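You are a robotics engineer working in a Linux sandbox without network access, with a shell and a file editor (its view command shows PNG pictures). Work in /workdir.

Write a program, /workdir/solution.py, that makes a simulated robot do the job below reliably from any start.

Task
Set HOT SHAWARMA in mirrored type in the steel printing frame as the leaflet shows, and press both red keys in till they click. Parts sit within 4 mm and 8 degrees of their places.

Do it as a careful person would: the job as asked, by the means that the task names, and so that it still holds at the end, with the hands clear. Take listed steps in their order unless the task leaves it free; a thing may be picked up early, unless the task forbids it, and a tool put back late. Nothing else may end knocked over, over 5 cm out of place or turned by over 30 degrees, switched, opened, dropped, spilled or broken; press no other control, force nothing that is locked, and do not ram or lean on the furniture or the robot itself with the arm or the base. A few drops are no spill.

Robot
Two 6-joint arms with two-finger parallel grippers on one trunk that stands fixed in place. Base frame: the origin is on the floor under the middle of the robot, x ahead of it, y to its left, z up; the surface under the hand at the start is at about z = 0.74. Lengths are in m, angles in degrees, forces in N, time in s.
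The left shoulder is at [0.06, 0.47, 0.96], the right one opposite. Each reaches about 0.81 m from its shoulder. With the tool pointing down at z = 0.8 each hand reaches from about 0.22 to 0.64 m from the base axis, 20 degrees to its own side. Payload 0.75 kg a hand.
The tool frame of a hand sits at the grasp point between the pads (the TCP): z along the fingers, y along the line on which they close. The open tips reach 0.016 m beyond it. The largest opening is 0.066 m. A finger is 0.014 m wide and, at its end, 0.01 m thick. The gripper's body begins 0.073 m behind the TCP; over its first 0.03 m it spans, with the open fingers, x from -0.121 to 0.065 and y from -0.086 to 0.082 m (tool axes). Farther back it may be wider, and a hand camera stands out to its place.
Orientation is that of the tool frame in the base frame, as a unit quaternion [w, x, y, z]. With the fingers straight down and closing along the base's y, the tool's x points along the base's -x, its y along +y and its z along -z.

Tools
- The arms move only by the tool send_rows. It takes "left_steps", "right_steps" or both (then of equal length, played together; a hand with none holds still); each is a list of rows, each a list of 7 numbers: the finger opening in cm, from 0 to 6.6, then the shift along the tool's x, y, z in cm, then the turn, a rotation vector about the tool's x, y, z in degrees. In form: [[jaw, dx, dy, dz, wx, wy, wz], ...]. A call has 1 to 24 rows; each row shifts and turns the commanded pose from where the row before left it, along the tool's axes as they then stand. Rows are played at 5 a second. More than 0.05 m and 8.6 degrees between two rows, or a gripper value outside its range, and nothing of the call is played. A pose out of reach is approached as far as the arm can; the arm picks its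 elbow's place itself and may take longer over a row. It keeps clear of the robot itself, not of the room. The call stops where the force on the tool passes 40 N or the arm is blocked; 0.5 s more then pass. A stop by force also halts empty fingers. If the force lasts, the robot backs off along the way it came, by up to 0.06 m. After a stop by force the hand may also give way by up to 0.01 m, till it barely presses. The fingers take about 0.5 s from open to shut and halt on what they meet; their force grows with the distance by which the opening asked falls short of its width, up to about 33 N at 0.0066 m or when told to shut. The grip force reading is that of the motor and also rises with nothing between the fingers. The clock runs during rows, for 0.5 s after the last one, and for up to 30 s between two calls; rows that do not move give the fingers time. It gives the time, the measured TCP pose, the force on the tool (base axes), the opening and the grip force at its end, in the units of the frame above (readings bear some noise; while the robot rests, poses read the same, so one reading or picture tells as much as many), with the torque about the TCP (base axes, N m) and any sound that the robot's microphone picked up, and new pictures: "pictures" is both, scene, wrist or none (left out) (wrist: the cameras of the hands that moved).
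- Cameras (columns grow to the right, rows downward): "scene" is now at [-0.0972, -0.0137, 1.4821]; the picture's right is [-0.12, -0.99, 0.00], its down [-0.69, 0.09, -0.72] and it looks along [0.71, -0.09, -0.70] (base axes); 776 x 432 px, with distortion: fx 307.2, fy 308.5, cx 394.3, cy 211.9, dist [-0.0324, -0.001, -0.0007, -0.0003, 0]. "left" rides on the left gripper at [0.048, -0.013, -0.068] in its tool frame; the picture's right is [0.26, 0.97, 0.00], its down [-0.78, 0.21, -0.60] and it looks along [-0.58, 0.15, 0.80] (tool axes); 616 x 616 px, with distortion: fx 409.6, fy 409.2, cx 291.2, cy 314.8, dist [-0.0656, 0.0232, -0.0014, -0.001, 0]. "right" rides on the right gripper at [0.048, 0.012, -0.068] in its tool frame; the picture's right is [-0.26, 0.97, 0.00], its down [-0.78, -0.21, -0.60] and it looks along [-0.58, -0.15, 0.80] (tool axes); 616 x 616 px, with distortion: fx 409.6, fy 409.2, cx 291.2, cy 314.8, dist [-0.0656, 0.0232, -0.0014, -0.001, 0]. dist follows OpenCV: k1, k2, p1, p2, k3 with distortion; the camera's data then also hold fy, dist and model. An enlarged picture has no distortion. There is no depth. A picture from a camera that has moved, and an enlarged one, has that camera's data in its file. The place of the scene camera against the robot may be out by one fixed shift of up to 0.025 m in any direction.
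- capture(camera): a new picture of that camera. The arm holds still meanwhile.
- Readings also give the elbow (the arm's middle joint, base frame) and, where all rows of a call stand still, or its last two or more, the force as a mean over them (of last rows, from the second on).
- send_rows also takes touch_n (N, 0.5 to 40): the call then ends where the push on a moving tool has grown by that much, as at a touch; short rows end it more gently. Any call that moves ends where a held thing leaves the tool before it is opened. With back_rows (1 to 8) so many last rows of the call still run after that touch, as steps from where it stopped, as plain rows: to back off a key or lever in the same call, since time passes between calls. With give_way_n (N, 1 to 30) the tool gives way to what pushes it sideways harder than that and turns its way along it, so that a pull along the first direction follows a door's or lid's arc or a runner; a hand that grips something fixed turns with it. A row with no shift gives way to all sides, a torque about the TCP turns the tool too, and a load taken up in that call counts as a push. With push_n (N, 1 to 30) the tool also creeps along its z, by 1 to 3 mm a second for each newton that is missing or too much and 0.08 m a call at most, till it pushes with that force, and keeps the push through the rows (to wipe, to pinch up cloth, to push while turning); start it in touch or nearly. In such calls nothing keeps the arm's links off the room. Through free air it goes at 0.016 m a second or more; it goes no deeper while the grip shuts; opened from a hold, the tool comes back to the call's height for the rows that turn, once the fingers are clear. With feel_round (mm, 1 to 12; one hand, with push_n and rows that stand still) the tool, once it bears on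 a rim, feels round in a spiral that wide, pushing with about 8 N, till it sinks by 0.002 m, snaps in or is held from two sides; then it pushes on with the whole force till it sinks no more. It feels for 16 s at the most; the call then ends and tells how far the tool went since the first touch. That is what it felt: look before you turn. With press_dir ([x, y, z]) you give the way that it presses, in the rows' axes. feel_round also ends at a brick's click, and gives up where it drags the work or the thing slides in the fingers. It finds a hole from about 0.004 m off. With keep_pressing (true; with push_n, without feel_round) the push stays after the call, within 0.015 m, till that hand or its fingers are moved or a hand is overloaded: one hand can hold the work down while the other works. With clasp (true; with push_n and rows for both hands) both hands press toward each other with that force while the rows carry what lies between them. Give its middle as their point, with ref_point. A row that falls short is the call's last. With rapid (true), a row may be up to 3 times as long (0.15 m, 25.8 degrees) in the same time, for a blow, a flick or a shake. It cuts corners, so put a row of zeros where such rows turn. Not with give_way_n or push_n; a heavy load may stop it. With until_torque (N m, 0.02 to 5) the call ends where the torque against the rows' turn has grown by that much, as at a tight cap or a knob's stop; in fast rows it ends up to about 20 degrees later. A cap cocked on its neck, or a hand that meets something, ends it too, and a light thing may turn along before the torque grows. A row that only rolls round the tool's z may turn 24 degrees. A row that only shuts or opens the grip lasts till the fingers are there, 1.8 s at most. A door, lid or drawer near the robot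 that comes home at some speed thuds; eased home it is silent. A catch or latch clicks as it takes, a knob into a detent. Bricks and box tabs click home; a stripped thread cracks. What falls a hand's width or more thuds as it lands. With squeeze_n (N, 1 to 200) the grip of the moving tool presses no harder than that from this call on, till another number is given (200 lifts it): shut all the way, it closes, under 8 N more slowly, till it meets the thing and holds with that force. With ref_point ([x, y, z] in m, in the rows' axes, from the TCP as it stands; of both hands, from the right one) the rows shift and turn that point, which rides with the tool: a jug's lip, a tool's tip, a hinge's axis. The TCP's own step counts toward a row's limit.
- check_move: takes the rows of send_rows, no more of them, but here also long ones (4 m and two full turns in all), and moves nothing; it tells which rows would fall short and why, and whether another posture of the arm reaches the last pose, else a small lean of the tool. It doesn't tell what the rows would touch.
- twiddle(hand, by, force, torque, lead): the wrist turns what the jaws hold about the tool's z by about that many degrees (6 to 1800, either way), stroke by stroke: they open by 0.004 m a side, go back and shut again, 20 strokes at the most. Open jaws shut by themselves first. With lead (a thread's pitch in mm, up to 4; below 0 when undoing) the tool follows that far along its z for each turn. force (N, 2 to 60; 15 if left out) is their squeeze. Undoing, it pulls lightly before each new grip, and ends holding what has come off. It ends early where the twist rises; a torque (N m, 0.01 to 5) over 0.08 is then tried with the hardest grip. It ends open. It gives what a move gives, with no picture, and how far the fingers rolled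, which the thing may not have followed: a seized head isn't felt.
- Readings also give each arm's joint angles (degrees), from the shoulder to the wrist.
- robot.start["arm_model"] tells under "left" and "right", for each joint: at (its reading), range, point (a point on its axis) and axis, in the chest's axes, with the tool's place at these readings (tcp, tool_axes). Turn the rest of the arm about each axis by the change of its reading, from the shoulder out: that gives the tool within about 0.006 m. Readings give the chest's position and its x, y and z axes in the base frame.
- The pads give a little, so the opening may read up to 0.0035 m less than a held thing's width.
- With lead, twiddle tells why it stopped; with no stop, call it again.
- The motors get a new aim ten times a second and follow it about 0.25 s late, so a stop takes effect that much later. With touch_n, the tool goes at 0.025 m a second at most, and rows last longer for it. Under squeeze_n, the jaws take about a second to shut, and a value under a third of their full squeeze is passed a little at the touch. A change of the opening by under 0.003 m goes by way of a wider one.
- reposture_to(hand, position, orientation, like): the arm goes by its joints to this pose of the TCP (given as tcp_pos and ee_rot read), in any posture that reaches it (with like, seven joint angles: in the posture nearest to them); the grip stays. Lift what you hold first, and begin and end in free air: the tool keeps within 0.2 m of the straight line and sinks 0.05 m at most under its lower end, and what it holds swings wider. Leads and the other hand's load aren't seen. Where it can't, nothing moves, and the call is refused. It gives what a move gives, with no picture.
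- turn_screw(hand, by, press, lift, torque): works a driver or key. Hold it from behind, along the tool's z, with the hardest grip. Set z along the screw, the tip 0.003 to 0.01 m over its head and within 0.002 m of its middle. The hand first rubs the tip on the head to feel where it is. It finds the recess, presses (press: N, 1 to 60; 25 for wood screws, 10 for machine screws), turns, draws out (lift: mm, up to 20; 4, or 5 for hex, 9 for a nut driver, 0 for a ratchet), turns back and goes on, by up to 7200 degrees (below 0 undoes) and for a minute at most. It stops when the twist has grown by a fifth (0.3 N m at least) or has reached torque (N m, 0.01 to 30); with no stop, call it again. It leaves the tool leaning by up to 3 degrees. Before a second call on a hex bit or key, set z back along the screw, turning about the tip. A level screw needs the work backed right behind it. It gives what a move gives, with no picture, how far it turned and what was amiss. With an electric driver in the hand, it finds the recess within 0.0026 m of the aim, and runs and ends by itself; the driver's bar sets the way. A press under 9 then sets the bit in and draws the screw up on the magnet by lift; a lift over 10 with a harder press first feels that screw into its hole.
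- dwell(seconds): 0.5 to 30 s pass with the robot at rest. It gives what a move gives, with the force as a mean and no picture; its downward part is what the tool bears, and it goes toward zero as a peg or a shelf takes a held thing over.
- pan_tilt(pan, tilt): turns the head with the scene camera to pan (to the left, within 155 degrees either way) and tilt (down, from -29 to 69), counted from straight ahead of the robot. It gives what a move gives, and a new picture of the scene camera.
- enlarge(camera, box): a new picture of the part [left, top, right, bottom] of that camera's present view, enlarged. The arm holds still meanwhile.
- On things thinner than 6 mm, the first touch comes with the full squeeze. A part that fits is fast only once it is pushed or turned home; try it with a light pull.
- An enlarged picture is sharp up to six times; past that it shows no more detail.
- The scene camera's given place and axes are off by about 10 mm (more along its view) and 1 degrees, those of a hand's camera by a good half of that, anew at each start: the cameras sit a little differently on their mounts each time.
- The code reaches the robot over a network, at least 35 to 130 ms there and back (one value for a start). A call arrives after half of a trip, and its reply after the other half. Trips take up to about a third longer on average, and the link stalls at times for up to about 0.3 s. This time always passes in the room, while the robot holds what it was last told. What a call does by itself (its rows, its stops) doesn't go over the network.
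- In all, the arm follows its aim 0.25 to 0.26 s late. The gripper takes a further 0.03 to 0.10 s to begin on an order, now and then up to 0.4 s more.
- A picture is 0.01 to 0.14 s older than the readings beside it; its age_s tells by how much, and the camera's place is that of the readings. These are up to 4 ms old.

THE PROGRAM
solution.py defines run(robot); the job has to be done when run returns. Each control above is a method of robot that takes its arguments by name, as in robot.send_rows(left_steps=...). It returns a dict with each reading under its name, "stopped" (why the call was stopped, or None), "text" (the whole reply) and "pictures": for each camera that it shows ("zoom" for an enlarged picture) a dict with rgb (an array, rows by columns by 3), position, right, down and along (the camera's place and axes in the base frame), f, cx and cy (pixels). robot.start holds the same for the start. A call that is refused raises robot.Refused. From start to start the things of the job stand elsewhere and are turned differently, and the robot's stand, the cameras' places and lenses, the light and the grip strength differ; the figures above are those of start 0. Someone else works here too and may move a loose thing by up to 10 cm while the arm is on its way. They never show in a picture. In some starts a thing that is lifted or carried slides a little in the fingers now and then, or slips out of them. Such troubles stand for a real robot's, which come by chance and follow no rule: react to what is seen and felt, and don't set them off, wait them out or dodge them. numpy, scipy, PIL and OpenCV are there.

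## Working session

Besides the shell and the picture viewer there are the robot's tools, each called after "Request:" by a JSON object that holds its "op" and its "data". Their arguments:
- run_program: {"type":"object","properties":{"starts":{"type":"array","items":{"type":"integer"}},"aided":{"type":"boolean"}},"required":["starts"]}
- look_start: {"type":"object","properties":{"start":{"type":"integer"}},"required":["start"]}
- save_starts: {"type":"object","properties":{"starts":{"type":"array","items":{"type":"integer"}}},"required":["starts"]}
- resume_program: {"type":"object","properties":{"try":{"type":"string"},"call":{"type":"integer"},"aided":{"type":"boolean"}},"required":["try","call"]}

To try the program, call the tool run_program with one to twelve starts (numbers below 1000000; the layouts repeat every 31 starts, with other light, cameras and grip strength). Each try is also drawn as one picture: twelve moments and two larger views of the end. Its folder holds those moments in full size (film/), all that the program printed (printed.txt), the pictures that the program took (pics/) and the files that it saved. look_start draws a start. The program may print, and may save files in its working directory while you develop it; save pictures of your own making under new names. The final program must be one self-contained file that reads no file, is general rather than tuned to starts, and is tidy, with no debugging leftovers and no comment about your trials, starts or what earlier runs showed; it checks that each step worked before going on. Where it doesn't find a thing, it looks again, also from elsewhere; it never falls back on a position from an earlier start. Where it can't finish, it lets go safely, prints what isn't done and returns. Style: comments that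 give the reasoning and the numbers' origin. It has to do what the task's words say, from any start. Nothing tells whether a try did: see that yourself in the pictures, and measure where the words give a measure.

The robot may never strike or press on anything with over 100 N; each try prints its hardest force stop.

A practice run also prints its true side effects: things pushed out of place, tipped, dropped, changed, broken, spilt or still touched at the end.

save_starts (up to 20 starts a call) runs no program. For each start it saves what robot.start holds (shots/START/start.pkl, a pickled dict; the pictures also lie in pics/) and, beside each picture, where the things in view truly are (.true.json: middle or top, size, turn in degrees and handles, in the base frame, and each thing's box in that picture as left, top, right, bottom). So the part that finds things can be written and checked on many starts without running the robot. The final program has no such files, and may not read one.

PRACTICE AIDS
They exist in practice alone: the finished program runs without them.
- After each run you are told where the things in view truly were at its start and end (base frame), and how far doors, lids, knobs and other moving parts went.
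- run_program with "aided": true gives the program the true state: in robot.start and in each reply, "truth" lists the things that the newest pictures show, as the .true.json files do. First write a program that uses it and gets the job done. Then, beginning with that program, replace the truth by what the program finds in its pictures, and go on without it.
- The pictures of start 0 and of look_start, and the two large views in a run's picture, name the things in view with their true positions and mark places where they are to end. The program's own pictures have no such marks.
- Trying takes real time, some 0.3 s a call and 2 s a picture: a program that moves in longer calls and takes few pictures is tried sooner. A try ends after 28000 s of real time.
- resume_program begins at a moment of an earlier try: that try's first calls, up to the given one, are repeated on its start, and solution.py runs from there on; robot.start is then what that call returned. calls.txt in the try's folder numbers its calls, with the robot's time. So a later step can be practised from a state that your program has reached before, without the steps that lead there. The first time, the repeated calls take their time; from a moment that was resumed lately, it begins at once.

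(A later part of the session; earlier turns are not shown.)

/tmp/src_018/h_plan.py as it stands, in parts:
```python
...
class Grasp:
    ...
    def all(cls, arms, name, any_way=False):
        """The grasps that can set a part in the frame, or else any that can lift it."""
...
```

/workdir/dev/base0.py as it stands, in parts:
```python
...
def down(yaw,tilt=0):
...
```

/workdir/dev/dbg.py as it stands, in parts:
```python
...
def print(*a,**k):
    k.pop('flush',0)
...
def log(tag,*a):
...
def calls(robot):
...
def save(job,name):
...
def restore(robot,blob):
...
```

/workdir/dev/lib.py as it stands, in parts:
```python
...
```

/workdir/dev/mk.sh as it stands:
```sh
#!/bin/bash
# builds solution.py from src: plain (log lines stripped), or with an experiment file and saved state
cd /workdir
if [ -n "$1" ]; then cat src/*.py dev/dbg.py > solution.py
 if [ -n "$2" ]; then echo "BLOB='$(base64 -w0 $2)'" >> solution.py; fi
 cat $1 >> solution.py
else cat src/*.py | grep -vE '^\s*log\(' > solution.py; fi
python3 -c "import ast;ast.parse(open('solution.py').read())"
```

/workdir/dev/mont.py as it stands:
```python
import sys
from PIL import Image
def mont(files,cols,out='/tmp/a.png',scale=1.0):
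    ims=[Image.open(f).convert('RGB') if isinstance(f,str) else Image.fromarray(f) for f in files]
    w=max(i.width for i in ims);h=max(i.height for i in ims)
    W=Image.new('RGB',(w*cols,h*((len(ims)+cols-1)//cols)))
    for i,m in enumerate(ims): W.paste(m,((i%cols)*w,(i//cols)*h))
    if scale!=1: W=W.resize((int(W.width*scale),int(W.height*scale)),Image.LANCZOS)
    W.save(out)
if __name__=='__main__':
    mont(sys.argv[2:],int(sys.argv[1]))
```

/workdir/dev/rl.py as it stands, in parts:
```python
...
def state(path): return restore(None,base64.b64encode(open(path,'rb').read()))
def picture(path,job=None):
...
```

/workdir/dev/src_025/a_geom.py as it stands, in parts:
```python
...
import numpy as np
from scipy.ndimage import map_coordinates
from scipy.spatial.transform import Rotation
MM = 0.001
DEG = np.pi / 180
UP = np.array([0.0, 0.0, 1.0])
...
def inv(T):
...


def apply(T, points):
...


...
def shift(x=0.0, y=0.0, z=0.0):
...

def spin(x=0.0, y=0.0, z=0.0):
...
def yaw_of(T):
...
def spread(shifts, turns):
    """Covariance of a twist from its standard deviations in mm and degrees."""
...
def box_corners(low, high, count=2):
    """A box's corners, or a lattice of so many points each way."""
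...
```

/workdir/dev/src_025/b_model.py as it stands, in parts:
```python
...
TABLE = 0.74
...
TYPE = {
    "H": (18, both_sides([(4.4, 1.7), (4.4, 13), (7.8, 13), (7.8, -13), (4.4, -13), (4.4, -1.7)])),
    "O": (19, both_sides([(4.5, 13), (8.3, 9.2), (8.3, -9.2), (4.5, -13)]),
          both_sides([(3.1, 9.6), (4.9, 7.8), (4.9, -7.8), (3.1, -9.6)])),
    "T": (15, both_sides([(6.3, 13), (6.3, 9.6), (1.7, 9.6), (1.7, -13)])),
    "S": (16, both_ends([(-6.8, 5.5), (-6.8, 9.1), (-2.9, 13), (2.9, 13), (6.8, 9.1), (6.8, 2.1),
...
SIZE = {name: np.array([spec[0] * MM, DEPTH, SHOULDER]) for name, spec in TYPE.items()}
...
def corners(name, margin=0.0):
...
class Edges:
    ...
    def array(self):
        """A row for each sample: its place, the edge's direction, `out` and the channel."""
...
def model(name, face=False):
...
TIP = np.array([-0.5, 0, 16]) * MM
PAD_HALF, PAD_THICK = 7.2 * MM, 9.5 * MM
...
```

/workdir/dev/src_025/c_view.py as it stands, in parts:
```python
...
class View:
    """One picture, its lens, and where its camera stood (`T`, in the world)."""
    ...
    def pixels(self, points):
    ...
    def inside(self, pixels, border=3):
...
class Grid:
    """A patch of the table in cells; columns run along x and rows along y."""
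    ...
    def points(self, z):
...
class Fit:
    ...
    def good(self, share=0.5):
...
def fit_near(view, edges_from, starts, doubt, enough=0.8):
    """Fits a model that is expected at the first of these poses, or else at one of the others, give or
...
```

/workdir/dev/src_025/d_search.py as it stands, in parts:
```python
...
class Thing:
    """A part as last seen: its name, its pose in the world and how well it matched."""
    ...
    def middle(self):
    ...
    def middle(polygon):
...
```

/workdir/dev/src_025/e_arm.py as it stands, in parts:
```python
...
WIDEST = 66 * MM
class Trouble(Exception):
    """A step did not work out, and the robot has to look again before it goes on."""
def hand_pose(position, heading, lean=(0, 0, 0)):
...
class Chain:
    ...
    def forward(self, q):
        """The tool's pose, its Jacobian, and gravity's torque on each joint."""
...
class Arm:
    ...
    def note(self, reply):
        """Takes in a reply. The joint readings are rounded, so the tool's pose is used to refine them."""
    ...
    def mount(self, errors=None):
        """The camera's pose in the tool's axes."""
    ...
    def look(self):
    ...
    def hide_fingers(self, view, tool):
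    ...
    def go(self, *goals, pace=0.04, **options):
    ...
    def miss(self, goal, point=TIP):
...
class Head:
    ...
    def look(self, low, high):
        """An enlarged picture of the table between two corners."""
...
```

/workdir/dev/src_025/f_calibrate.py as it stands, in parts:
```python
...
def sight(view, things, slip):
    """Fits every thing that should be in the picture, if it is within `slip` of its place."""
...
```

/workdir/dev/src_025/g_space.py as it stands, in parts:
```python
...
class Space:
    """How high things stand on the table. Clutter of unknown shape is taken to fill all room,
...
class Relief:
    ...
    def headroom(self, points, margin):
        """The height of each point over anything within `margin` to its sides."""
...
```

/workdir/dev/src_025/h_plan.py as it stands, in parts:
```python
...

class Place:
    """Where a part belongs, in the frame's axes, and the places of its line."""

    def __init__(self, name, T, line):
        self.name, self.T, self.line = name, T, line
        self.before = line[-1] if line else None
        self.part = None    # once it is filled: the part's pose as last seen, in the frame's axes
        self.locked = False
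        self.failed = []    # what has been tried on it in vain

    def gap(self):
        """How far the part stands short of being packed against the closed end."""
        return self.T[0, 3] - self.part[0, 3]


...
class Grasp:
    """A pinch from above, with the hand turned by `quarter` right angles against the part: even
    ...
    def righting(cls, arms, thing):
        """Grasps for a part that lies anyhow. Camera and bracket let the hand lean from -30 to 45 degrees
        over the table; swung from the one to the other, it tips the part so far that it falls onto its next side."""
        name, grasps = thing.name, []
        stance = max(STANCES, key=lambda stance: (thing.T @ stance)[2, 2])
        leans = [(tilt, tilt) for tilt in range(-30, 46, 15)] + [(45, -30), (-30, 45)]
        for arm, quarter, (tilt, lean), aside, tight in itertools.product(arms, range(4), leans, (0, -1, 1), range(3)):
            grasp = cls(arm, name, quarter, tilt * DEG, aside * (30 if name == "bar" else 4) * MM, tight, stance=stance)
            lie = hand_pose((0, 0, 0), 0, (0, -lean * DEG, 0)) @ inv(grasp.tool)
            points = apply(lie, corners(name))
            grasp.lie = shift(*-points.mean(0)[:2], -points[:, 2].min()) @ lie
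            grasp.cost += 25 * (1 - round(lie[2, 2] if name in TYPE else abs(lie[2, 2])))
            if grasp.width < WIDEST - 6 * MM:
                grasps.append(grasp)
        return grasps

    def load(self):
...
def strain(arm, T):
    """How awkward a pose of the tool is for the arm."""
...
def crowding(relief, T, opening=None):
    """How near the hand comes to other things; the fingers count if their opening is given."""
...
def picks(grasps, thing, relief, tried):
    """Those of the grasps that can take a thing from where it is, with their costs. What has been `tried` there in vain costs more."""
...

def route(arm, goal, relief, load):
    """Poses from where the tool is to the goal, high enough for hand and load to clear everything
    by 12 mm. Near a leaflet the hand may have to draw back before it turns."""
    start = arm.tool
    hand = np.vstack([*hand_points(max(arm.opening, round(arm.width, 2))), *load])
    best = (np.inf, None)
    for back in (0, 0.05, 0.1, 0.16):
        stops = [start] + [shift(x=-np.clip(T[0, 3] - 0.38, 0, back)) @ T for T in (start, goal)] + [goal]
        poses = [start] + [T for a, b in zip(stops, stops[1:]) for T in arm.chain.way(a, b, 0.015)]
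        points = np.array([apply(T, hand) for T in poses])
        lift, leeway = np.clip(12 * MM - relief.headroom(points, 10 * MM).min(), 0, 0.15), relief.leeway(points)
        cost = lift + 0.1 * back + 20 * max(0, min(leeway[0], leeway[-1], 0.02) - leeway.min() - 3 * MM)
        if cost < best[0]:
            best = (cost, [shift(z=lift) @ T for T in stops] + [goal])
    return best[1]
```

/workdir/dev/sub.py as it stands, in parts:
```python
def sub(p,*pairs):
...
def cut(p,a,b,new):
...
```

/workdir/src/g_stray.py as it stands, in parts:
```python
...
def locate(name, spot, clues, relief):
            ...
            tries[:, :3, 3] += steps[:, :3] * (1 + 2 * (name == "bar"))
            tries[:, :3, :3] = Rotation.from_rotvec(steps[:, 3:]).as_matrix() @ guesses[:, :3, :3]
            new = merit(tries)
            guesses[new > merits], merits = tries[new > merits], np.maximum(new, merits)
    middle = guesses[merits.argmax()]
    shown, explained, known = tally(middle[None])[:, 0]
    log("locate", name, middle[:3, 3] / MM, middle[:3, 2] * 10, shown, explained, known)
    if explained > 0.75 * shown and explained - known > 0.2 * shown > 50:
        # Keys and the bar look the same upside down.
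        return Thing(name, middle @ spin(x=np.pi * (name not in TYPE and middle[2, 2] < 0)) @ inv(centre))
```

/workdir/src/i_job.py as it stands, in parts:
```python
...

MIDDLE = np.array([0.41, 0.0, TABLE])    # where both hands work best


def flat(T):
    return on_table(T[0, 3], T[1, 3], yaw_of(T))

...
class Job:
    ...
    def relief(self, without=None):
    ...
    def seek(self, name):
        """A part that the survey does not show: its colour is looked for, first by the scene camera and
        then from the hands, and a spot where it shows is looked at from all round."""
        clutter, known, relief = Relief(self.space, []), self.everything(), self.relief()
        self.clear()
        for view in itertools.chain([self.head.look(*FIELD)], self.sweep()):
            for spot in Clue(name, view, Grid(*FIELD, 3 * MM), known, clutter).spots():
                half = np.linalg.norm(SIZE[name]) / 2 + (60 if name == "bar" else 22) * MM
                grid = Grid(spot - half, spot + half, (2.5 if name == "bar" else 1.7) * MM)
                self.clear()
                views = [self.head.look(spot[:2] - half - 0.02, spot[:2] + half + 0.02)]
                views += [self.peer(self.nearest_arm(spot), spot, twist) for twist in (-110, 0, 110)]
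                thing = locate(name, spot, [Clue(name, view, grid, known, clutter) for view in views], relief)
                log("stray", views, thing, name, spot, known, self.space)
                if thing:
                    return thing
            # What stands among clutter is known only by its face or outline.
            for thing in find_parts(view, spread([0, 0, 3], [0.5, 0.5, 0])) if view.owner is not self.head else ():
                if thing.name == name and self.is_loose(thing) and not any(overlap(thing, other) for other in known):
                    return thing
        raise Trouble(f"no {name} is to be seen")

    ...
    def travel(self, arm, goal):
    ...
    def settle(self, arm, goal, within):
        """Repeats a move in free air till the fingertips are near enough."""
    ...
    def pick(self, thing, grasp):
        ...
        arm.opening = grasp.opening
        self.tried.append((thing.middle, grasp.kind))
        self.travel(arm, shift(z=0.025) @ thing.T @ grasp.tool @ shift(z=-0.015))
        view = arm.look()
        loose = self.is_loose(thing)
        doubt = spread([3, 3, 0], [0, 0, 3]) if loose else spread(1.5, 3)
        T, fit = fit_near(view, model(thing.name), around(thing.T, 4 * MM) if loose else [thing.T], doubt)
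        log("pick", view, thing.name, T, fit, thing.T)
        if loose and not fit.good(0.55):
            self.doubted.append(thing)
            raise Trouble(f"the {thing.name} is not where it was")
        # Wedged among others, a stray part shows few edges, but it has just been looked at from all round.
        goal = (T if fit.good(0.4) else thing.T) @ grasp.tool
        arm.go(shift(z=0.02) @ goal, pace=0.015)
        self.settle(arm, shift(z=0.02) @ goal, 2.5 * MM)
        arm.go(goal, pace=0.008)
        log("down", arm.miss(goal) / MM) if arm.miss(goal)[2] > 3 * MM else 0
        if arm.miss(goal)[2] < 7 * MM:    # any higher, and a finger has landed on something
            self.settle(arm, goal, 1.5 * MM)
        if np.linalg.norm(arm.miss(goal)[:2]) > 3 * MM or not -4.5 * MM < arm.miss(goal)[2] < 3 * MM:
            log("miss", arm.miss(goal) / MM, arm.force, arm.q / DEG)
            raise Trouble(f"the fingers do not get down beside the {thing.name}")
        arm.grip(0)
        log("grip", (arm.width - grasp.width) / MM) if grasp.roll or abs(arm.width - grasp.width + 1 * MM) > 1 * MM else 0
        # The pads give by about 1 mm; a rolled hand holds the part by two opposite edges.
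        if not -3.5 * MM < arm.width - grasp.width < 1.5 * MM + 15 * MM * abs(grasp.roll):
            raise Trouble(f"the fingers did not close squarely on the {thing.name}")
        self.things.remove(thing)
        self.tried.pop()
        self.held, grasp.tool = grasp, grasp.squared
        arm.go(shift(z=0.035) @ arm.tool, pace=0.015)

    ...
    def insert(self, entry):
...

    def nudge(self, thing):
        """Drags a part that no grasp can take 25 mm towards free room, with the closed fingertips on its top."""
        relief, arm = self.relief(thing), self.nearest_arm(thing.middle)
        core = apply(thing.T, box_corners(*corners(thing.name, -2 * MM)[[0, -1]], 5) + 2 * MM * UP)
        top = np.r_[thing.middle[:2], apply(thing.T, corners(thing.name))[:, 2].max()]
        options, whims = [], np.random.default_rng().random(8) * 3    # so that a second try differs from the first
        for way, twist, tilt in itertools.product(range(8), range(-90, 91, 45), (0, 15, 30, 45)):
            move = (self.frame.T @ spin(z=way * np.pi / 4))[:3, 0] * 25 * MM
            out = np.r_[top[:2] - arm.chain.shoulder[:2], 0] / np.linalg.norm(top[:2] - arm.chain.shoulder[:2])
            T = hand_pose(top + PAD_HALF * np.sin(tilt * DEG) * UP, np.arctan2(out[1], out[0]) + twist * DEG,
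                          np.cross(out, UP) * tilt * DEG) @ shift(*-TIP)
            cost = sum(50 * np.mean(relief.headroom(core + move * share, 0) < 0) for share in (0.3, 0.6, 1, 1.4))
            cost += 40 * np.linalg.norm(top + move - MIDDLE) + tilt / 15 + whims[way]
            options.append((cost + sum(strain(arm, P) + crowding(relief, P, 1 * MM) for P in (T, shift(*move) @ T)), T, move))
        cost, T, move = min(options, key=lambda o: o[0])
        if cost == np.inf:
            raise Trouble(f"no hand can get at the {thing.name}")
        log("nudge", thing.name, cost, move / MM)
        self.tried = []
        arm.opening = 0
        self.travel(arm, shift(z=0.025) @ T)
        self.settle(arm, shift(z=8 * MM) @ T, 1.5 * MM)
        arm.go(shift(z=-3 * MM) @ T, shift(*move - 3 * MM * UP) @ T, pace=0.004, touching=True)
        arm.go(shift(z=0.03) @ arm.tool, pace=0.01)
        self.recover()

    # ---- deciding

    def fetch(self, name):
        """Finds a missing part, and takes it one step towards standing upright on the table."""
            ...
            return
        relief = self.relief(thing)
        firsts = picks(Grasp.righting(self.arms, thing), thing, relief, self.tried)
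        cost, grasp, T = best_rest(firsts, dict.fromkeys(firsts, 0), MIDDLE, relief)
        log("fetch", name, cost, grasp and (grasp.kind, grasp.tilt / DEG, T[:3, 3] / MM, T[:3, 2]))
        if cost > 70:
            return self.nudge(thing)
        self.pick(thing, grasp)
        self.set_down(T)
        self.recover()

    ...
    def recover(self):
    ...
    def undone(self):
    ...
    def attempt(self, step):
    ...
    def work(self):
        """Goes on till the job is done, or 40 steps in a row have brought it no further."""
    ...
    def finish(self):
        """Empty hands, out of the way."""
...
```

View /tmp/a.png

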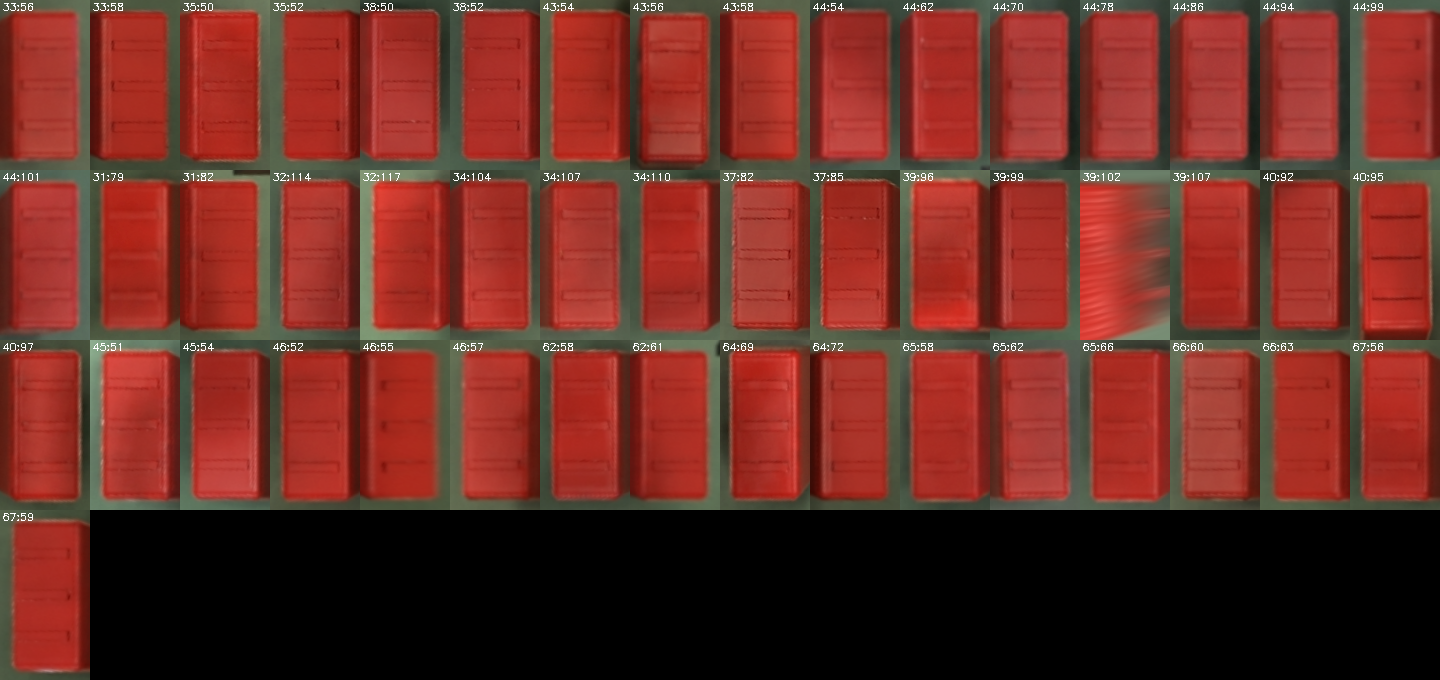

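```bash
cd /workdir/dev; cat > t42.py <<'E'
from rl import *
from scipy.ndimage import gaussian_filter1d as gf
D=pickle.load(open('/tmp/keys.pkl','rb'))
def ribs(v,T,mix=(1,1,1),s=(1.0,4),half=4):
    x,y=np.meshgrid(np.arange(-half,half+.1,.25)*MM,np.arange(-12,12,.25)*MM)
    p=np.float32(v.pixels(apply(T,np.stack([x,y,0*x+20*MM],-1))))
    prof=np.log(cv2.remap(np.float32(v.rgb)@np.float32(mix),p[...,0],p[...,1],cv2.INTER_LINEAR).mean(1)+12)
    P=(gf(prof,s[0],mode='nearest')-gf(prof,s[1],mode='nearest')).reshape(3,-1)
    rib,gap=P[:,8:24],np.c_[P[1:,:5],P[:-1,-5:]]
    return rib.std()*100, rib.std()/gap.std(), rib.mean(0).std()/(rib-rib.mean(0)).std(), rib.mean(0).std()*100,rib.mean(0).std()/gap.std()
if __name__=='__main__':
  for mix,s in (((1,1,1),(1,4)),((1,0,0),(1,4)),((.3,.59,.11),(1,4)),((.3,.59,.11),(1.5,3))):
    A,B=[],[]
    for run,n,share,T,d,hid in D:
        v=View(d);eye=apply(inv(T),v.T[:3,3]);sx=np.sign(eye[0])
        side=T@shift(sx*7*MM,0,10*MM)@spin(y=sx*np.pi/2)@shift(z=-20*MM)
        if T[2,2]>.9: A.append(ribs(v,T,mix,s))
        if abs(eye[0])>.035 or T[2,2]<.9: B.append(ribs(v,side,mix,s))
    print(mix,s,len(A),len(B));print(np.percentile(A,[0,5,25,50],axis=0).T.round(2).tolist());print(np.percentile(B,[50,75,95,100],axis=0).T.round(2).tolist())
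E
python3 t42.py
```

```text
(1, 1, 1) (1, 4) 48 46
[[1.22, 1.55, 2.09, 2.46], [5.36, 5.74, 9.94, 12.28], [1.4, 1.5, 1.82, 2.12], [1.08, 1.38, 1.89, 2.19], [4.56, 5.31, 8.86, 11.32]]
[[0.23, 0.28, 0.34, 0.43], [0.96, 1.36, 1.85, 2.63], [0.65, 0.88, 1.25, 1.44], [0.12, 0.16, 0.23, 0.25], [0.55, 0.79, 1.22, 1.53]]
(1, 0, 0) (1, 4) 48 46
[[0.77, 0.92, 1.07, 1.31], [3.98, 4.98, 7.54, 9.72], [1.37, 1.48, 1.67, 1.99], [0.62, 0.8, 0.95, 1.17], [3.43, 4.29, 6.82, 8.65]]
[[0.18, 0.23, 0.31, 0.38], [1.04, 1.43, 1.96, 3.04], [0.7, 0.85, 1.3, 1.84], [0.11, 0.14, 0.2, 0.22], [0.56, 0.89, 1.37, 1.82]]
(0.3, 0.59, 0.11) (1, 4) 48 46
[[1.13, 1.45, 1.97, 2.3], [4.95, 5.92, 10.32, 11.97], [1.41, 1.49, 1.83, 2.12], [1.0, 1.29, 1.76, 2.05], [4.38, 5.41, 8.79, 11.42]]
[[0.21, 0.25, 0.31, 0.37], [0.97, 1.39, 2.12, 2.18], [0.71, 0.89, 1.14, 1.95], [0.11, 0.15, 0.21, 0.24], [0.57, 0.84, 1.44, 1.57]]
(0.3, 0.59, 0.11) (1.5, 3) 48 46
[[0.66, 0.83, 1.12, 1.33], [5.14, 6.84, 10.91, 12.31], [1.42, 1.57, 1.87, 2.19], [0.59, 0.74, 1.03, 1.2], [4.59, 6.45, 9.61, 11.32]]
[[0.11, 0.14, 0.17, 0.21], [0.96, 1.45, 2.09, 2.22], [0.74, 0.88, 1.16, 2.04], [0.06, 0.08, 0.11, 0.13], [0.56, 0.92, 1.44, 1.56]]
```

```bash
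cd /workdir/dev; cat > t43.py <<'E'
from rl import *
from scipy.ndimage import gaussian_filter1d as gf
def ribbing(view,T):
    grid=Grid((-4*MM,-12*MM),(4*MM,11.9*MM),.25*MM)
    pixels=view.pixels(apply(T,grid.points(SIZE['key'][2])))
    eye=apply(inv(T),view.T[:3,3]);
    if not view.inside(pixels).all() or view.hidden[np.int32(pixels[...,1]),np.int32(pixels[...,0])].any(): return None
    profile=np.log(cv2.remap(np.float32(view.rgb).sum(-1),*np.float32(pixels).transpose(2,0,1),cv2.INTER_LINEAR).mean(1)+12)
    P=(gf(profile,1,mode='nearest')-gf(profile,4,mode='nearest')).reshape(3,-1)
    return P[:,8:24].mean(0).std()/np.c_[P[1:,:5],P[:-1,-5:]].std(),np.linalg.norm(eye),(eye[2]-.02)/np.linalg.norm(eye-.02*UP)
A=[]
for run in sorted(os.listdir('/workdir/runs')):
    if run[:3] in('025','026'):
        job=state(f'/workdir/runs/{run}/cal.st')
        for f in sorted(glob.glob(f'/workdir/runs/{run}/pics/*_[lr]*.png'))[2:18]:
            v=picture(f,job);v.owner.width=WIDEST;v.owner.hide_fingers(v,inv(v.owner.mount()))
            for t in job.things:
                if t.name=='key' and np.linalg.norm(t.at-v.T[:3,3])<.24 and ribbing(v,t.T):
                    T,fit=fit_near(v,model('key'),[t.T],spread(1.5,3))
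                    if fit.good():
                        r=ribbing(v,T)
                        eye=apply(inv(T),v.T[:3,3]);sx=np.sign(eye[0]);side=T@shift(sx*7*MM,0,10*MM)@spin(y=sx*np.pi/2)@shift(z=-20*MM)
                        n=ribbing(v,side)
                        if r: A.append((int(run[-2:]),*r,*(n[::2] if n else (0,0))))
A=np.array(A);print(len(A));print(A[np.argsort(A[:,1])][:25]);print(np.percentile(A[:,1],[25,50,75]));B=A[A[:,5]>.25];print(B[np.argsort(-B[:,4])][:8])
E
python3 t43.py
```

```text
77
[[39.    5.84  0.24  0.56  0.66  0.45]
 [62.    5.9   0.22  0.73  0.5   0.29]
 [64.    6.22  0.2   0.83  0.71  0.17]
 [66.    6.54  0.23  0.61  0.76  0.67]
 [39.    6.64  0.24  0.77  1.18  0.57]
 [34.    6.66  0.19  0.91  0.61  0.21]
 [64.    7.21  0.24  0.72  1.35  0.19]
 [46.    7.22  0.22  0.78  1.45  0.19]
 [34.    7.33  0.17  0.95  0.39  0.16]
 [39.    7.39  0.22  0.76  0.98  0.33]
 [32.    7.47  0.18  0.99  0.47 -0.04]
 [32.    7.5   0.19  0.98  0.3  -0.03]
 [62.    7.51  0.21  0.82  0.46  0.01]
 [62.    7.68  0.2   0.88  0.44  0.18]
 [63.    7.72  0.23  0.74  0.59  0.38]
 [32.    7.84  0.2   0.83  0.37  0.19]
 [65.    7.99  0.19  0.85  0.47  0.22]
 [67.    8.2   0.2   0.92  1.49  0.01]
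 [67.    8.22  0.21  0.82  0.57  0.26]
 [39.    8.46  0.19  0.91  1.19  0.07]
 [64.    8.64  0.19  0.94  0.53  0.01]
 [40.    8.64  0.18  0.78  0.24  0.21]
 [34.    8.73  0.19  0.95  0.6   0.16]
 [32.    8.98  0.21  0.82  0.25  0.41]
 [45.    9.06  0.21  0.79  0.5   0.5 ]]
[ 8.46 11.17 15.29]
[[34.   10.56  0.17  0.91  1.8   0.3 ]
 [32.   14.44  0.21  0.86  1.39  0.39]
 [39.    6.64  0.24  0.77  1.18  0.57]
 [39.   16.73  0.19  0.78  1.11  0.48]
 [65.   11.66  0.17  0.94  1.04  0.27]
 [39.    7.39  0.22  0.76  0.98  0.33]
 [32.   12.78  0.2   0.93  0.94  0.3 ]
 [31.   13.11  0.2   0.9   0.81  0.37]]
```

```bash
cd /workdir; python3 - <<'E'
import sys; sys.path.insert(0,'dev')
from sub import *
sub('a_geom.py',('from scipy.ndimage import map_coordinates','from scipy.ndimage import gaussian_filter1d, map_coordinates'))
sub('g_stray.py',
('''        # Keys and the bar look the same upside down.
        return Thing(name, middle @ spin(x=np.pi * (name not in TYPE and middle[2, 2] < 0)) @ inv(centre))
''','''        # Keys and the bar have the same colours upside down.
        return Thing(name, middle @ spin(x=np.pi * (name not in TYPE and middle[2, 2] < 0)) @ inv(centre))


def ribbing(view, T):
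    """How clearly the top of a key shows three ribs, 8 mm apart, against the grain between them:
    over 4 if it has them, under 2 if it is plain, and None if it is out of sight."""
    top = fit_near(view, model("key"), [T], spread(1.5, 3))[0] @ shift(z=SIZE["key"][2])
    pixels = view.pixels(apply(top, Grid((-4 * MM, -12 * MM), (4 * MM, 11.9 * MM), 0.25 * MM).points(0)))
    eye, (columns, rows) = apply(inv(top), view.T[:3, 3]), np.float32(pixels).transpose(2, 0, 1)
    if eye[2] > 0.2 * np.linalg.norm(eye) and view.inside(pixels).all() and not view.hidden[np.int32(rows), np.int32(columns)].any():
        profile = np.log(cv2.remap(np.float32(view.rgb).sum(-1), columns, rows, cv2.INTER_LINEAR).mean(1) + 12)
        thirds = (gaussian_filter1d(profile, 1) - gaussian_filter1d(profile, 4)).reshape(3, -1)
        return thirds[:, 8:24].mean(0).std() / (np.c_[thirds[1:, :5], thirds[:-1, -5:]].std() + 1e-4)


def by_ribs(T, views):
    """A key's pose, or the same upside down, whichever puts its top on the ribbed side."""
    return max((T, T @ shift(z=SIZE["key"][2]) @ spin(x=np.pi)),
               key=lambda T: max(filter(None, (ribbing(view, T) for view in views)), default=3))
'''))
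sub('h_plan.py',
('round(lie[2, 2] if name in TYPE else abs(lie[2, 2]))','round(abs(lie[2, 2]) if name == "bar" else lie[2, 2])'),
('''def route(arm, goal, relief, load):''','''def best_stroke(arms, thing, ways, relief):
    """How to draw an edge of the closed fingertips 23 mm over a part's top, in one of these directions and
    towards free room: the cost, the arm, and the tool's first and last pose in the part's axes."""
    core = apply(thing.T, box_corners(*corners(thing.name, -2 * MM)[[0, -1]], 9) + 2 * MM * UP)
    top = np.r_[thing.middle[:2], apply(thing.T, corners(thing.name))[:, 2].max()]
    options = []
    for way, whim in zip(ways, np.random.default_rng().random(len(ways)) * 3):    # so that a second try differs from the first
        move = spin(z=way)[:3, 0] * 23 * MM
        price = sum(50 * np.mean(relief.headroom(core + move * share, 0) < 0) for share in (0.3, 0.6, 1, 1.4))
        price += whim + 40 * (np.linalg.norm(top + move - MIDDLE) - np.linalg.norm(top - MIDDLE))
        for arm, half, tilt in itertools.product(arms, (0, np.pi), (-15, 15, 30, 45)):
            T = shift(*top) @ spin(z=way + half) @ hand_pose((0, 0, 0), 0, (0, -tilt * DEG, 0)) @ shift(*-TIP) @ shift(-np.sign(tilt) * PAD_HALF)
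            ends = np.array([T, shift(*move) @ T])
            cost = price + abs(tilt) / 15 + sum(strain(arm, P) + crowding(relief, shift(z=2 * MM) @ P, 1 * MM) for P in ends)
            options.append((cost, arm, inv(thing.T) @ ends))
    return min(options, key=lambda o: o[0])


def route(arm, goal, relief, load):'''),
('''class Place:
''','''MIDDLE = np.array([0.41, 0.0, TABLE])    # where both hands work best


class Place:
'''))
sub('i_job.py',('''MIDDLE = np.array([0.41, 0.0, TABLE])    # where both hands work best


''',''),
('''                log("stray", views, thing, name, spot, known, self.space)
                if thing:
                    return thing
''','''                log("stray", views, thing, name, spot, known, self.space)
                if thing:
                    return Thing(name, by_ribs(thing.T, views[1:])) if name == "key" else thing
'''),
('''        if loose and not fit.good(0.55):
            self.doubted.append(thing)
            raise Trouble(f"the {thing.name} is not where it was")
''','''        if loose and (not fit.good(0.55) or thing.name == "key" and by_ribs(T, [view])[2, 2] < 0):
            self.doubted.append(thing)
            raise Trouble(f"the {thing.name} does not stand as it seemed to")
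'''),
('''            raise Trouble(f"the fingers did not close squarely on the {thing.name}")''','''            self.doubted.append(thing)
            raise Trouble(f"the fingers did not close squarely on the {thing.name}")'''),
('''        relief = self.relief(thing)
        firsts = picks(Grasp.righting''','''        relief = self.relief(thing)
        # No grasp can roll the bar off its side, but it tips over under a finger like a domino.
        if name == "bar" and abs(thing.T[2, 1]) > np.cos(12 * DEG) and thing.middle[2] < TABLE + 11 * MM:
            cost, arm, ends = best_stroke(self.arms, thing, yaw_of(thing.T) + np.array([-90, 90]) * DEG, relief)
            log("topple", cost)
            if cost < 12:
                return self.stroke(thing, arm, ends)
        firsts = picks(Grasp.righting'''))
cut('i_job.py','    def nudge(self, thing):','    # ---- deciding','''    def stroke(self, thing, arm, ends):
        """Draws the closed fingertips over a part, aimed 3 mm below its top, which makes about 3 N."""
        arm.opening = 25 * MM
        self.travel(arm, shift(z=0.035) @ thing.T @ ends[0])
        view = arm.look()
        T, fit = fit_near(view, model(thing.name), [thing.T], spread(1.5, 3))
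        log("stroke", view, thing.name, T, fit, thing.T)
        first, last = (T if fit.good(0.4) else thing.T) @ ends
        arm.opening, self.tried = 0, []
        arm.go(shift(z=7 * MM) @ first, pace=0.008)
        self.settle(arm, shift(z=7 * MM) @ first, 1.2 * MM)
        arm.go(shift(z=-3 * MM) @ first, shift(z=-3 * MM) @ last, pace=0.003, touching=True)
        log("stroked", arm.miss(last) / MM)
        arm.go(shift(z=0.03) @ arm.tool, pace=0.01)
        self.recover()

    def nudge(self, thing):
        """Drags a part that no grasp can take a little way."""
        cost, arm, ends = best_stroke(self.arms, thing, yaw_of(self.frame.T) + np.arange(0, 360, 45) * DEG, self.relief(thing))
        log("nudge", thing.name, cost)
        if cost == np.inf:
            raise Trouble(f"no hand can get at the {thing.name}")
        self.stroke(thing, arm, ends)

''')
E
cat > dev/x13.py <<'E'
def run(robot):
    robot=calls(robot);job=restore(robot,BLOB);t=time.time()
    for a in job.arms: a.note(robot.dwell(seconds=0.5))
    job.busy=job.arms[0];job.busy.lead=job.busy.DROOP*job.busy.chain.forward(job.busy.q)[2]*0;job.attempt(job.recover)
    u=job.undone;job.undone=lambda:u()[:-17] 
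    job.work();job.finish();builtins.print('FAILED' if job.undone() else 'DONE',job.undone());save(job,'end')
    print('time',time.time()-t)
E
dev/mk.sh dev/x13.py runs/026_start63/cal.st
```

```text
(no output)
```

Request:
{"op": "resume_program", "data": {"try": "026_start63", "call": 68, "aided": true}}

```text
start 63: the program ran to its end; ended at 1767 s after 1041 calls; force stops 0; side effects: none; picture: runs/027_start63/film.png
truly, at the start (base frame, m): steel printing frame middle [0.324, -0.026, 0.749], turned -89.0 degrees; yellow spacing bar middle [0.352, -0.187, 0.746], turned 15.0 degrees; spit picture block middle [0.483, 0.144, 0.752], turned 68.0 degrees; letter h block middle [0.562, -0.229, 0.752], turned 47.0 degrees; letter o block middle [0.592, -0.01, 0.752], turned -59.0 degrees; letter t block middle [0.495, -0.166, 0.752], turned -5.0 degrees; spit picture block middle [0.283, 0.162, 0.752], turned -156.0 degrees; letter s block middle [0.424, 0.112, 0.752], turned -2.0 degrees; letter h block middle [0.538, 0.009, 0.752], turned -47.0 degrees; letter a block middle [0.566, 0.131, 0.752], turned -140.0 degrees; letter w block middle [0.414, -0.042, 0.752], turned 176.0 degrees; letter a block middle [0.57, -0.138, 0.752], turned -145.0 degrees; letter r block middle [0.632, 0.176, 0.752], turned -175.0 degrees; letter m block middle [0.475, 0.022, 0.752], turned -89.0 degrees; letter a block middle [0.373, 0.175, 0.752], turned 71.0 degrees; red locking key middle [0.416, 0.044, 0.75], turned -31.0 degrees
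truly, at the end (base frame, m): steel printing frame middle [0.324, -0.026, 0.749], turned -89.0 degrees; yellow spacing bar middle [0.326, -0.016, 0.758], turned 93.0 degrees; spit picture block middle [0.483, 0.144, 0.752], turned 68.0 degrees; letter h block middle [0.562, -0.229, 0.752], turned 47.0 degrees; letter o block middle [0.592, -0.01, 0.752], turned -59.0 degrees; letter t block middle [0.495, -0.166, 0.752], turned -5.0 degrees; spit picture block middle [0.283, 0.162, 0.752], turned -156.0 degrees; letter s block middle [0.424, 0.112, 0.752], turned -2.0 degrees; letter h block middle [0.538, 0.009, 0.752], turned -47.0 degrees; letter a block middle [0.566, 0.131, 0.752], turned -140.0 degrees; letter w block middle [0.414, -0.042, 0.752], turned 176.0 degrees; letter a block middle [0.57, -0.138, 0.752], turned -145.0 degrees; letter r block middle [0.632, 0.176, 0.752], turned -175.0 degrees; letter m block middle [0.475, 0.022, 0.752], turned -89.0 degrees; letter a block middle [0.373, 0.175, 0.752], turned 71.0 degrees; red locking key middle [0.416, 0.044, 0.75], turned -31.0 degrees
FAILED ['setting the bar']
```

```bash
cd /workdir; grep -vE "^(frame|survey|after|TROUBLE|stray)" runs/027_start63/log.txt | head -90 | cut -c1-240
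```

```text
plan bar 0.3 ('right', 0) 0.0 0 0.0 0.0 0.0
pick #3 bar 0.99/80 [ 3.1  1.5 -1.7 -0.2  0.   0. ]
held #4 bar 0.82/39 [-7.2 -0.6 -2.4 -0.4  3.5 -1.1]
steps [-3.6 -3.2 18.6] [-3.4 -3.2 14.2] [ 2.6 -3.3 13.6] [ 3.1 -3.7 10.5] [ 3.9  4.1 10.8] [3.6 6.5 7.8] [4.8 6.  5.1] -1000.0
held #5 bar 0.82/39 [-1.2 -0.3 -0.8 -0.4  2.2 -0.6]
steps [-4.2 -3.  19.7] [-1.9 -4.8 14.8] [ 3.8 -6.8 15. ] [ 5.1 -5.3 10.6] [ 3.1  2.6 10.1] [4.4 0.1 8.5] [ 5.5 -0.3  3.8] -1000.0
placed #6 bar 0.68/73 [ 6.2 -1.9  3.9  1.8 -1.   1.7]
placed #7 bar 0.15/110 [ 4.9 -0.3  0.1  0.2  1.   1.9]
placed #8 bar 0.67/110 [ 8.2 -3.2  2.8  0.  -1.8  1. ]
vacate bar bar
locate bar [333.9 -16.  758. ] [ 2.1  0.7 -9.8] 1886 1239 142
Trouble: no bar is to be seen
locate bar [334.1 -16.5 757.1] [-2.1 -0.8  9.7] 1878 1235 71
locate bar [334.7 -15.1 756.2] [ 2.5  0.6 -9.7] 1558 1034 147
Trouble: no bar is to be seen
locate bar [334.3 -16.5 757.6] [-2.5 -0.9  9.6] 1874 1230 90
locate bar [335.  -15.4 756.4] [-0.6 -0.7 10. ] 1557 1085 138
Trouble: no bar is to be seen
locate bar [334.1 -16.2 757.2] [ 2.3  0.8 -9.7] 1896 1248 120
locate bar [336.  -38.4 755.2] [ 1.2  0.7 -9.9] 1482 994 140
Trouble: no bar is to be seen
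locate bar [334.  -16.4 757.4] [ 2.4  0.8 -9.7] 1883 1231 137
locate bar [335.5 -15.5 755.8] [ 9.8  0.6 -2. ] 1615 1036 138
Trouble: no bar is to be seen
locate bar [334.1 -16.7 757.5] [-1.8 -0.8  9.8] 1891 1222 102
locate bar [336.3 -15.5 753.7] [-9.7 -0.4  2.6] 1544 1055 108
Trouble: no bar is to be seen
locate bar [334.3 -16.  757.1] [-2.5 -0.8  9.6] 1877 1242 54
locate bar [335.6 -15.8 755.2] [-2.5 -0.6  9.7] 1566 1071 174
Trouble: no bar is to be seen
locate bar [334.2 -16.3 757.1] [-2.7 -0.7  9.6] 1871 1224 81
locate bar [334.7 -15.6 755.5] [10.   0.4 -0.3] 1447 988 98
Trouble: no bar is to be seen
locate bar [334.3 -15.5 756.6] [ 1.8  0.7 -9.8] 1847 1193 85
locate bar [335.1 -15.6 755.6] [-0.3 -0.7 10. ] 1656 1141 171
Trouble: no bar is to be seen
locate bar [334.8 -15.9 756.7] [ -0.4   0.7 -10. ] 1968 1233 97
locate bar [337.9 -38.1 752.3] [-8.5 -0.7  5.1] 1534 1025 147
Trouble: no bar is to be seen
locate bar [334.9 -16.9 756.5] [ 0.2 -0.6 10. ] 1972 1262 98
locate bar [335.7 -15.7 755.1] [ 0.8 -0.5 10. ] 1642 1149 180
Trouble: no bar is to be seen
locate bar [334.4 -16.3 756.6] [-2.6 -0.7  9.6] 1882 1230 133
locate bar [335.2 -15.8 756.2] [-2.5 -0.6  9.7] 1534 1061 167
Trouble: no bar is to be seen
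locate bar [334.2 -16.2 756.9] [ 1.6  0.7 -9.8] 1860 1181 63
locate bar [335.  -16.3 756. ] [ 0.8 -0.7  9.9] 1557 1047 171
Trouble: no bar is to be seen
locate bar [333.9 -16.5 758. ] [ 2.4  0.8 -9.7] 1861 1201 93
locate bar [335.2 -15.9 756.1] [-0.5 -0.6 10. ] 1571 1110 129
Trouble: no bar is to be seen
locate bar [334.4 -16.5 756.7] [-2.8 -0.7  9.6] 1885 1211 95
locate bar [337.3 -37.6 753.4] [-3.   0.4 -9.5] 1505 1001 186
Trouble: no bar is to be seen
locate bar [334.1 -16.  757.2] [ 1.7  0.7 -9.8] 1885 1223 94
locate bar [334.8 -15.7 756. ] [-2.8 -0.7  9.6] 1643 1106 162
Trouble: no bar is to be seen
locate bar [334.6 -15.9 756.4] [  0.2   0.7 -10. ] 1922 1213 126
locate bar [333.9 -16.5 758. ] [-0.4 -1.   9.9] 1613 1080 192
Trouble: no bar is to be seen
locate bar [334.4 -17.  756.9] [-0.1 -0.5 10. ] 1927 1243 124
locate bar [336.4 -37.6 754.2] [-0.2 -0.6 10. ] 1606 1027 165
Trouble: no bar is to be seen
locate bar [334.6 -15.3 756.9] [ -0.7   0.5 -10. ] 1951 1228 139
locate bar [335.4 -16.2 755.1] [ 0.5 -0.6 10. ] 1570 1091 156
Trouble: no bar is to be seen
locate bar [334.7 -16.7 756.5] [ 0.1 -0.6 10. ] 1905 1167 159
locate bar [335.3 -14.8 755.8] [ 5.1 -0.4  8.6] 1584 1066 170
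Trouble: no bar is to be seen
saved end call 1041
time 1956.9327313899994
```

```bash
cd /workdir/runs/027_start63; grep -E "^(frame)" log.txt | head -8; python3 ../../dev/mont.py 3 v003.jpg v004.jpg v005.jpg v006.jpg v007.jpg v008.jpg; ls s*.jpg | head -3
```

```text
frame #1 f 0.66/308 [-1.3 -3.4 -1.8 -0.2  0.1 -0.5]
frame #2 f 0.67/308 [ 0.1 -0.1 -1.6 -0.2 -0.  -0. ]
frame #4 f 0.71/83 [-1.7  2.  -0.7 -0.1  0.1  0. ]
frame #5 f 0.76/75 [ 0.3 -0.3 -0.8 -0.3  0.1 -0.1]
frame #6 f 0.73/123 [ 0.4 -1.5 -0.6 -0.1 -0.1  0. ]
frame #7 f 0.68/302 [ 1.  -0.1 -1.8 -0.2 -0.   0.1]
frame #8 f 0.71/224 [-1.8  0.9 -0.6 -0.2  0.2  0.1]
frame #10 f 0.64/308 [-1.3 -3.3 -2.  -0.2  0.1 -0.5]
s009.jpg
s011.jpg
s012.jpg
```

View /tmp/a.png

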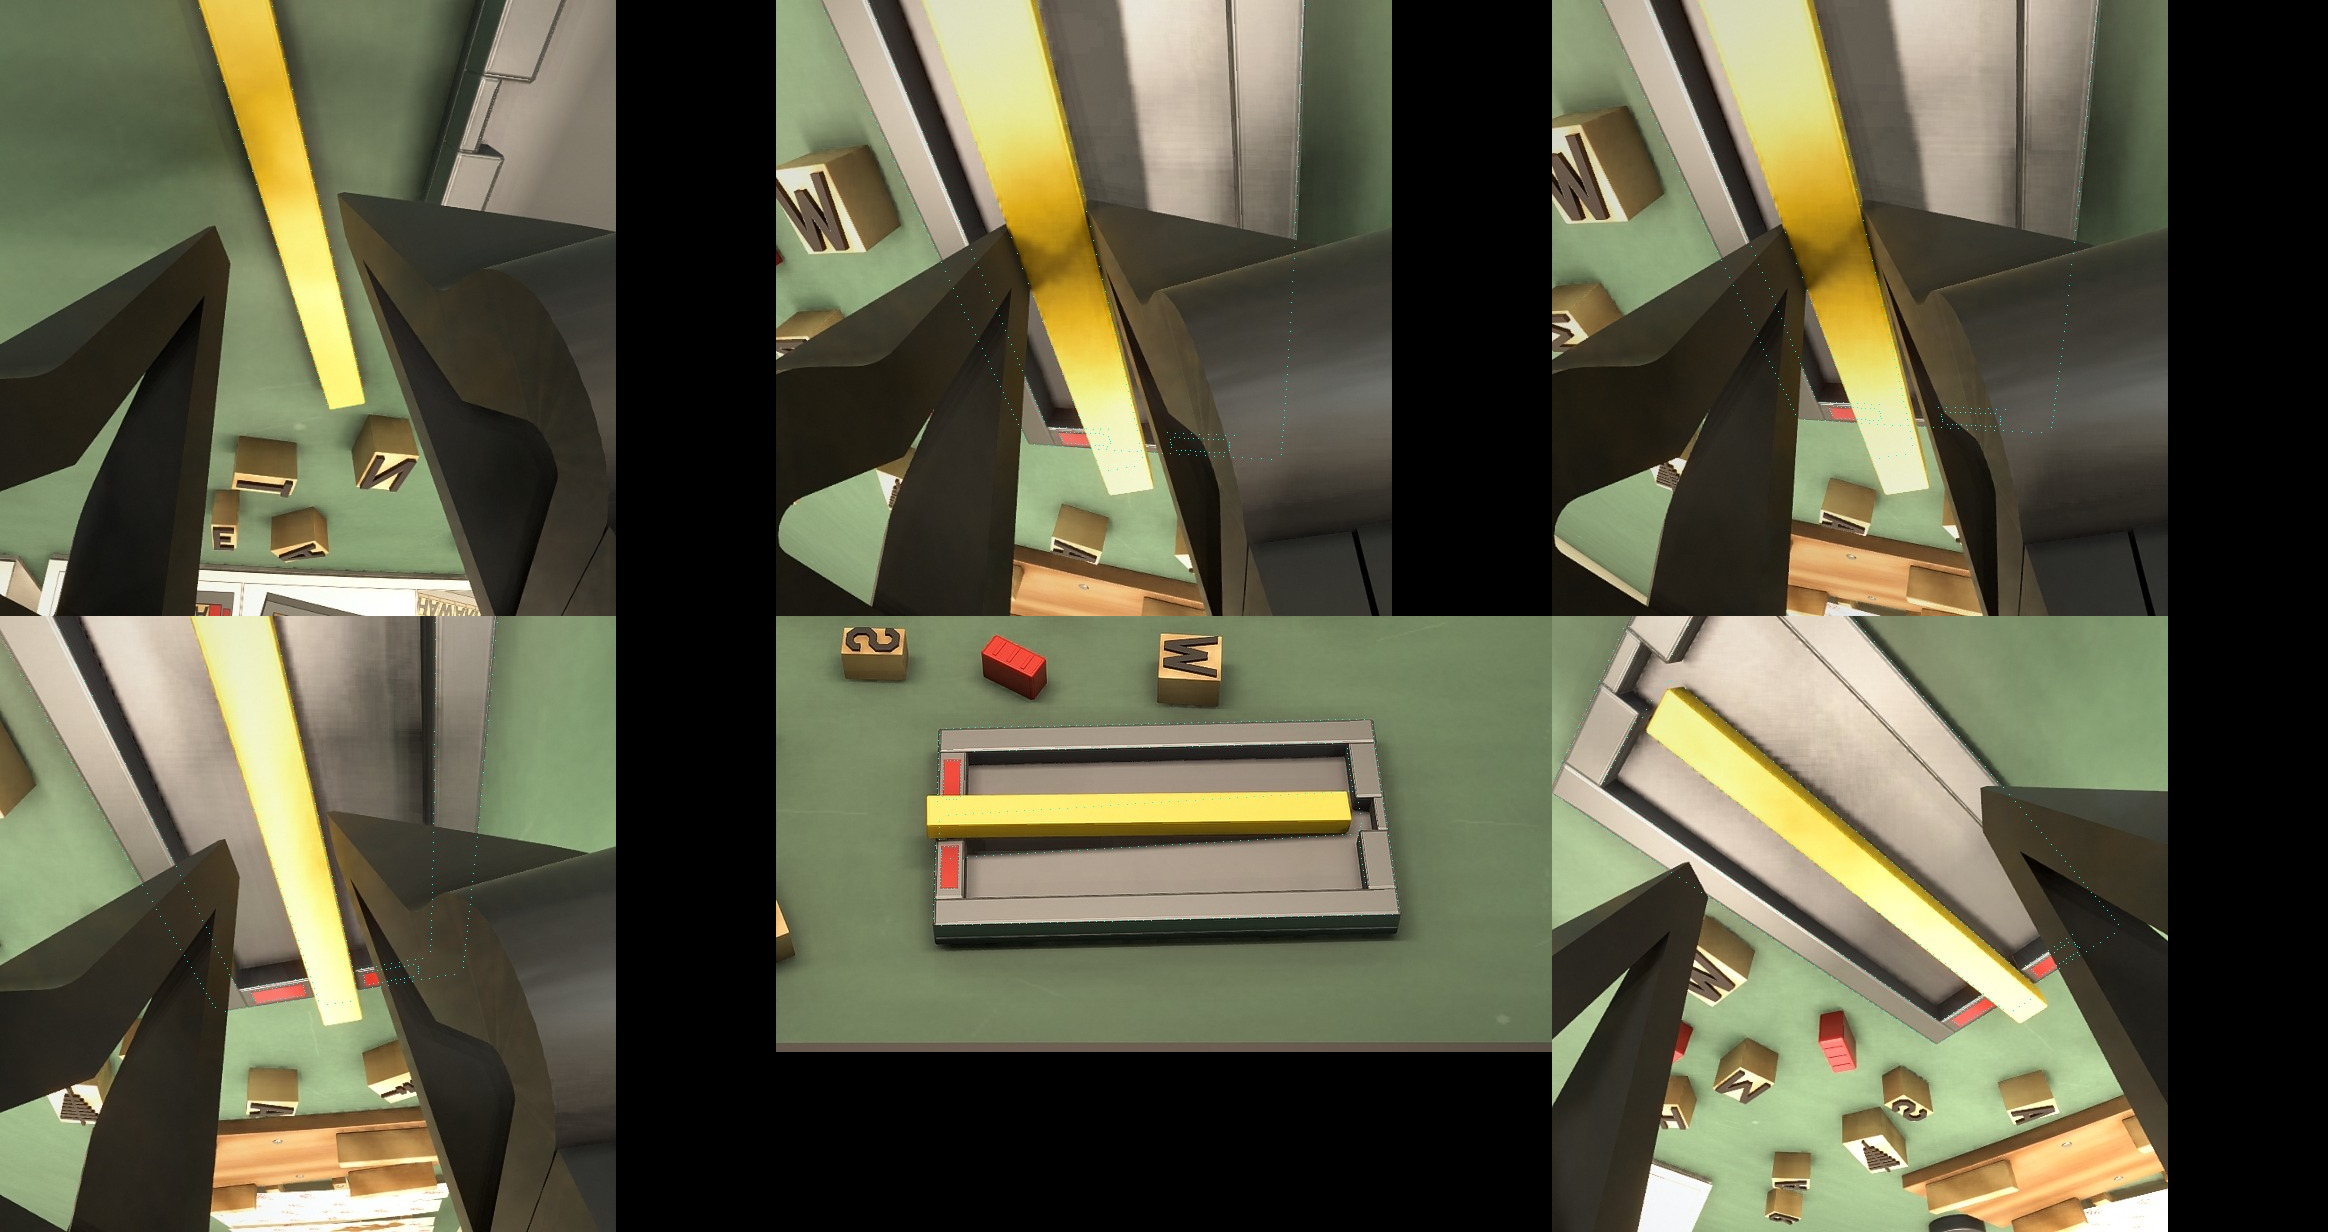

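View /workdir/runs/027_start63/s009.jpg

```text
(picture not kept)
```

```bash
cd /workdir/dev; cat > stray.py <<'E'
from rl import *
def load(path):
    name,spot,known,solid,vs=pickle.load(open(path,'rb'));views=[]
    for png,T,f,c,dist,hid in vs:
        v=View(dict(rgb=cv2.imdecode(png,1),f=f[0],fy=f[1],cx=c[0],cy=c[1],dist=dist,right=T[:3,0],down=T[:3,1],along=T[:3,2],position=T[:3,3]))
        v.hidden=np.unpackbits(hid)[:v.hidden.size].reshape(v.hidden.shape);views.append(v)
    sp=Space();sp.solid[:]=np.unpackbits(solid)[:sp.solid.size].reshape(sp.solid.shape)
    return name,spot,[Thing(*k) for k in known],sp,views
def labels(v):
    return np.select([v.wood[...,None],v.red[...,None],v.yellow[...,None],v.table[...,None]],[np.uint8(c) for c in ((200,120,40),(255,0,0),(255,255,0),(0,120,0))],np.uint8(128))
E
cat > t44.py <<'E'
from stray import *
name,spot,known,sp,views=load('/workdir/runs/027_start63/s009.pkl')
cv2.imwrite('/tmp/a.png',np.hstack([labels(v) for v in views[1:]])[...,::-1])
v=views[2];print(v.balance,np.exp(v.balance))
for p in ((100,40),(200,120),(300,210),(400,290),(440,325),(300,100),(250,200),(420,400)): print(p,v.rgb[p[1],p[0]])
v=views[3]
for p in ((500,150),(420,330),(250,330),(320,200),(380,50)): print(p,v.rgb[p[1],p[0]])
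v=picture(sorted(glob.glob('/workdir/runs/027_start63/pics/*right.png'))[-1]);print(len(glob.glob('/workdir/runs/027_start63/pics/*right.png')))
E
python3 t44.py
```

```text
[5.25 5.38 5.1 ] [189.85 216.38 164.54]
(100, 40) [252 253 185]
(200, 120) [254 255 165]
(300, 210) [255 255 155]
(400, 290) [255 255 215]
(440, 325) [253 254 225]
(300, 100) [242 226 206]
(250, 200) [206 183 156]
(420, 400) [190 219 164]
(500, 150) [195 209 163]
(420, 330) [255 255 227]
(250, 330) [254 254 190]
(320, 200) [255 243 111]
(380, 50) [255 255 193]
222
```

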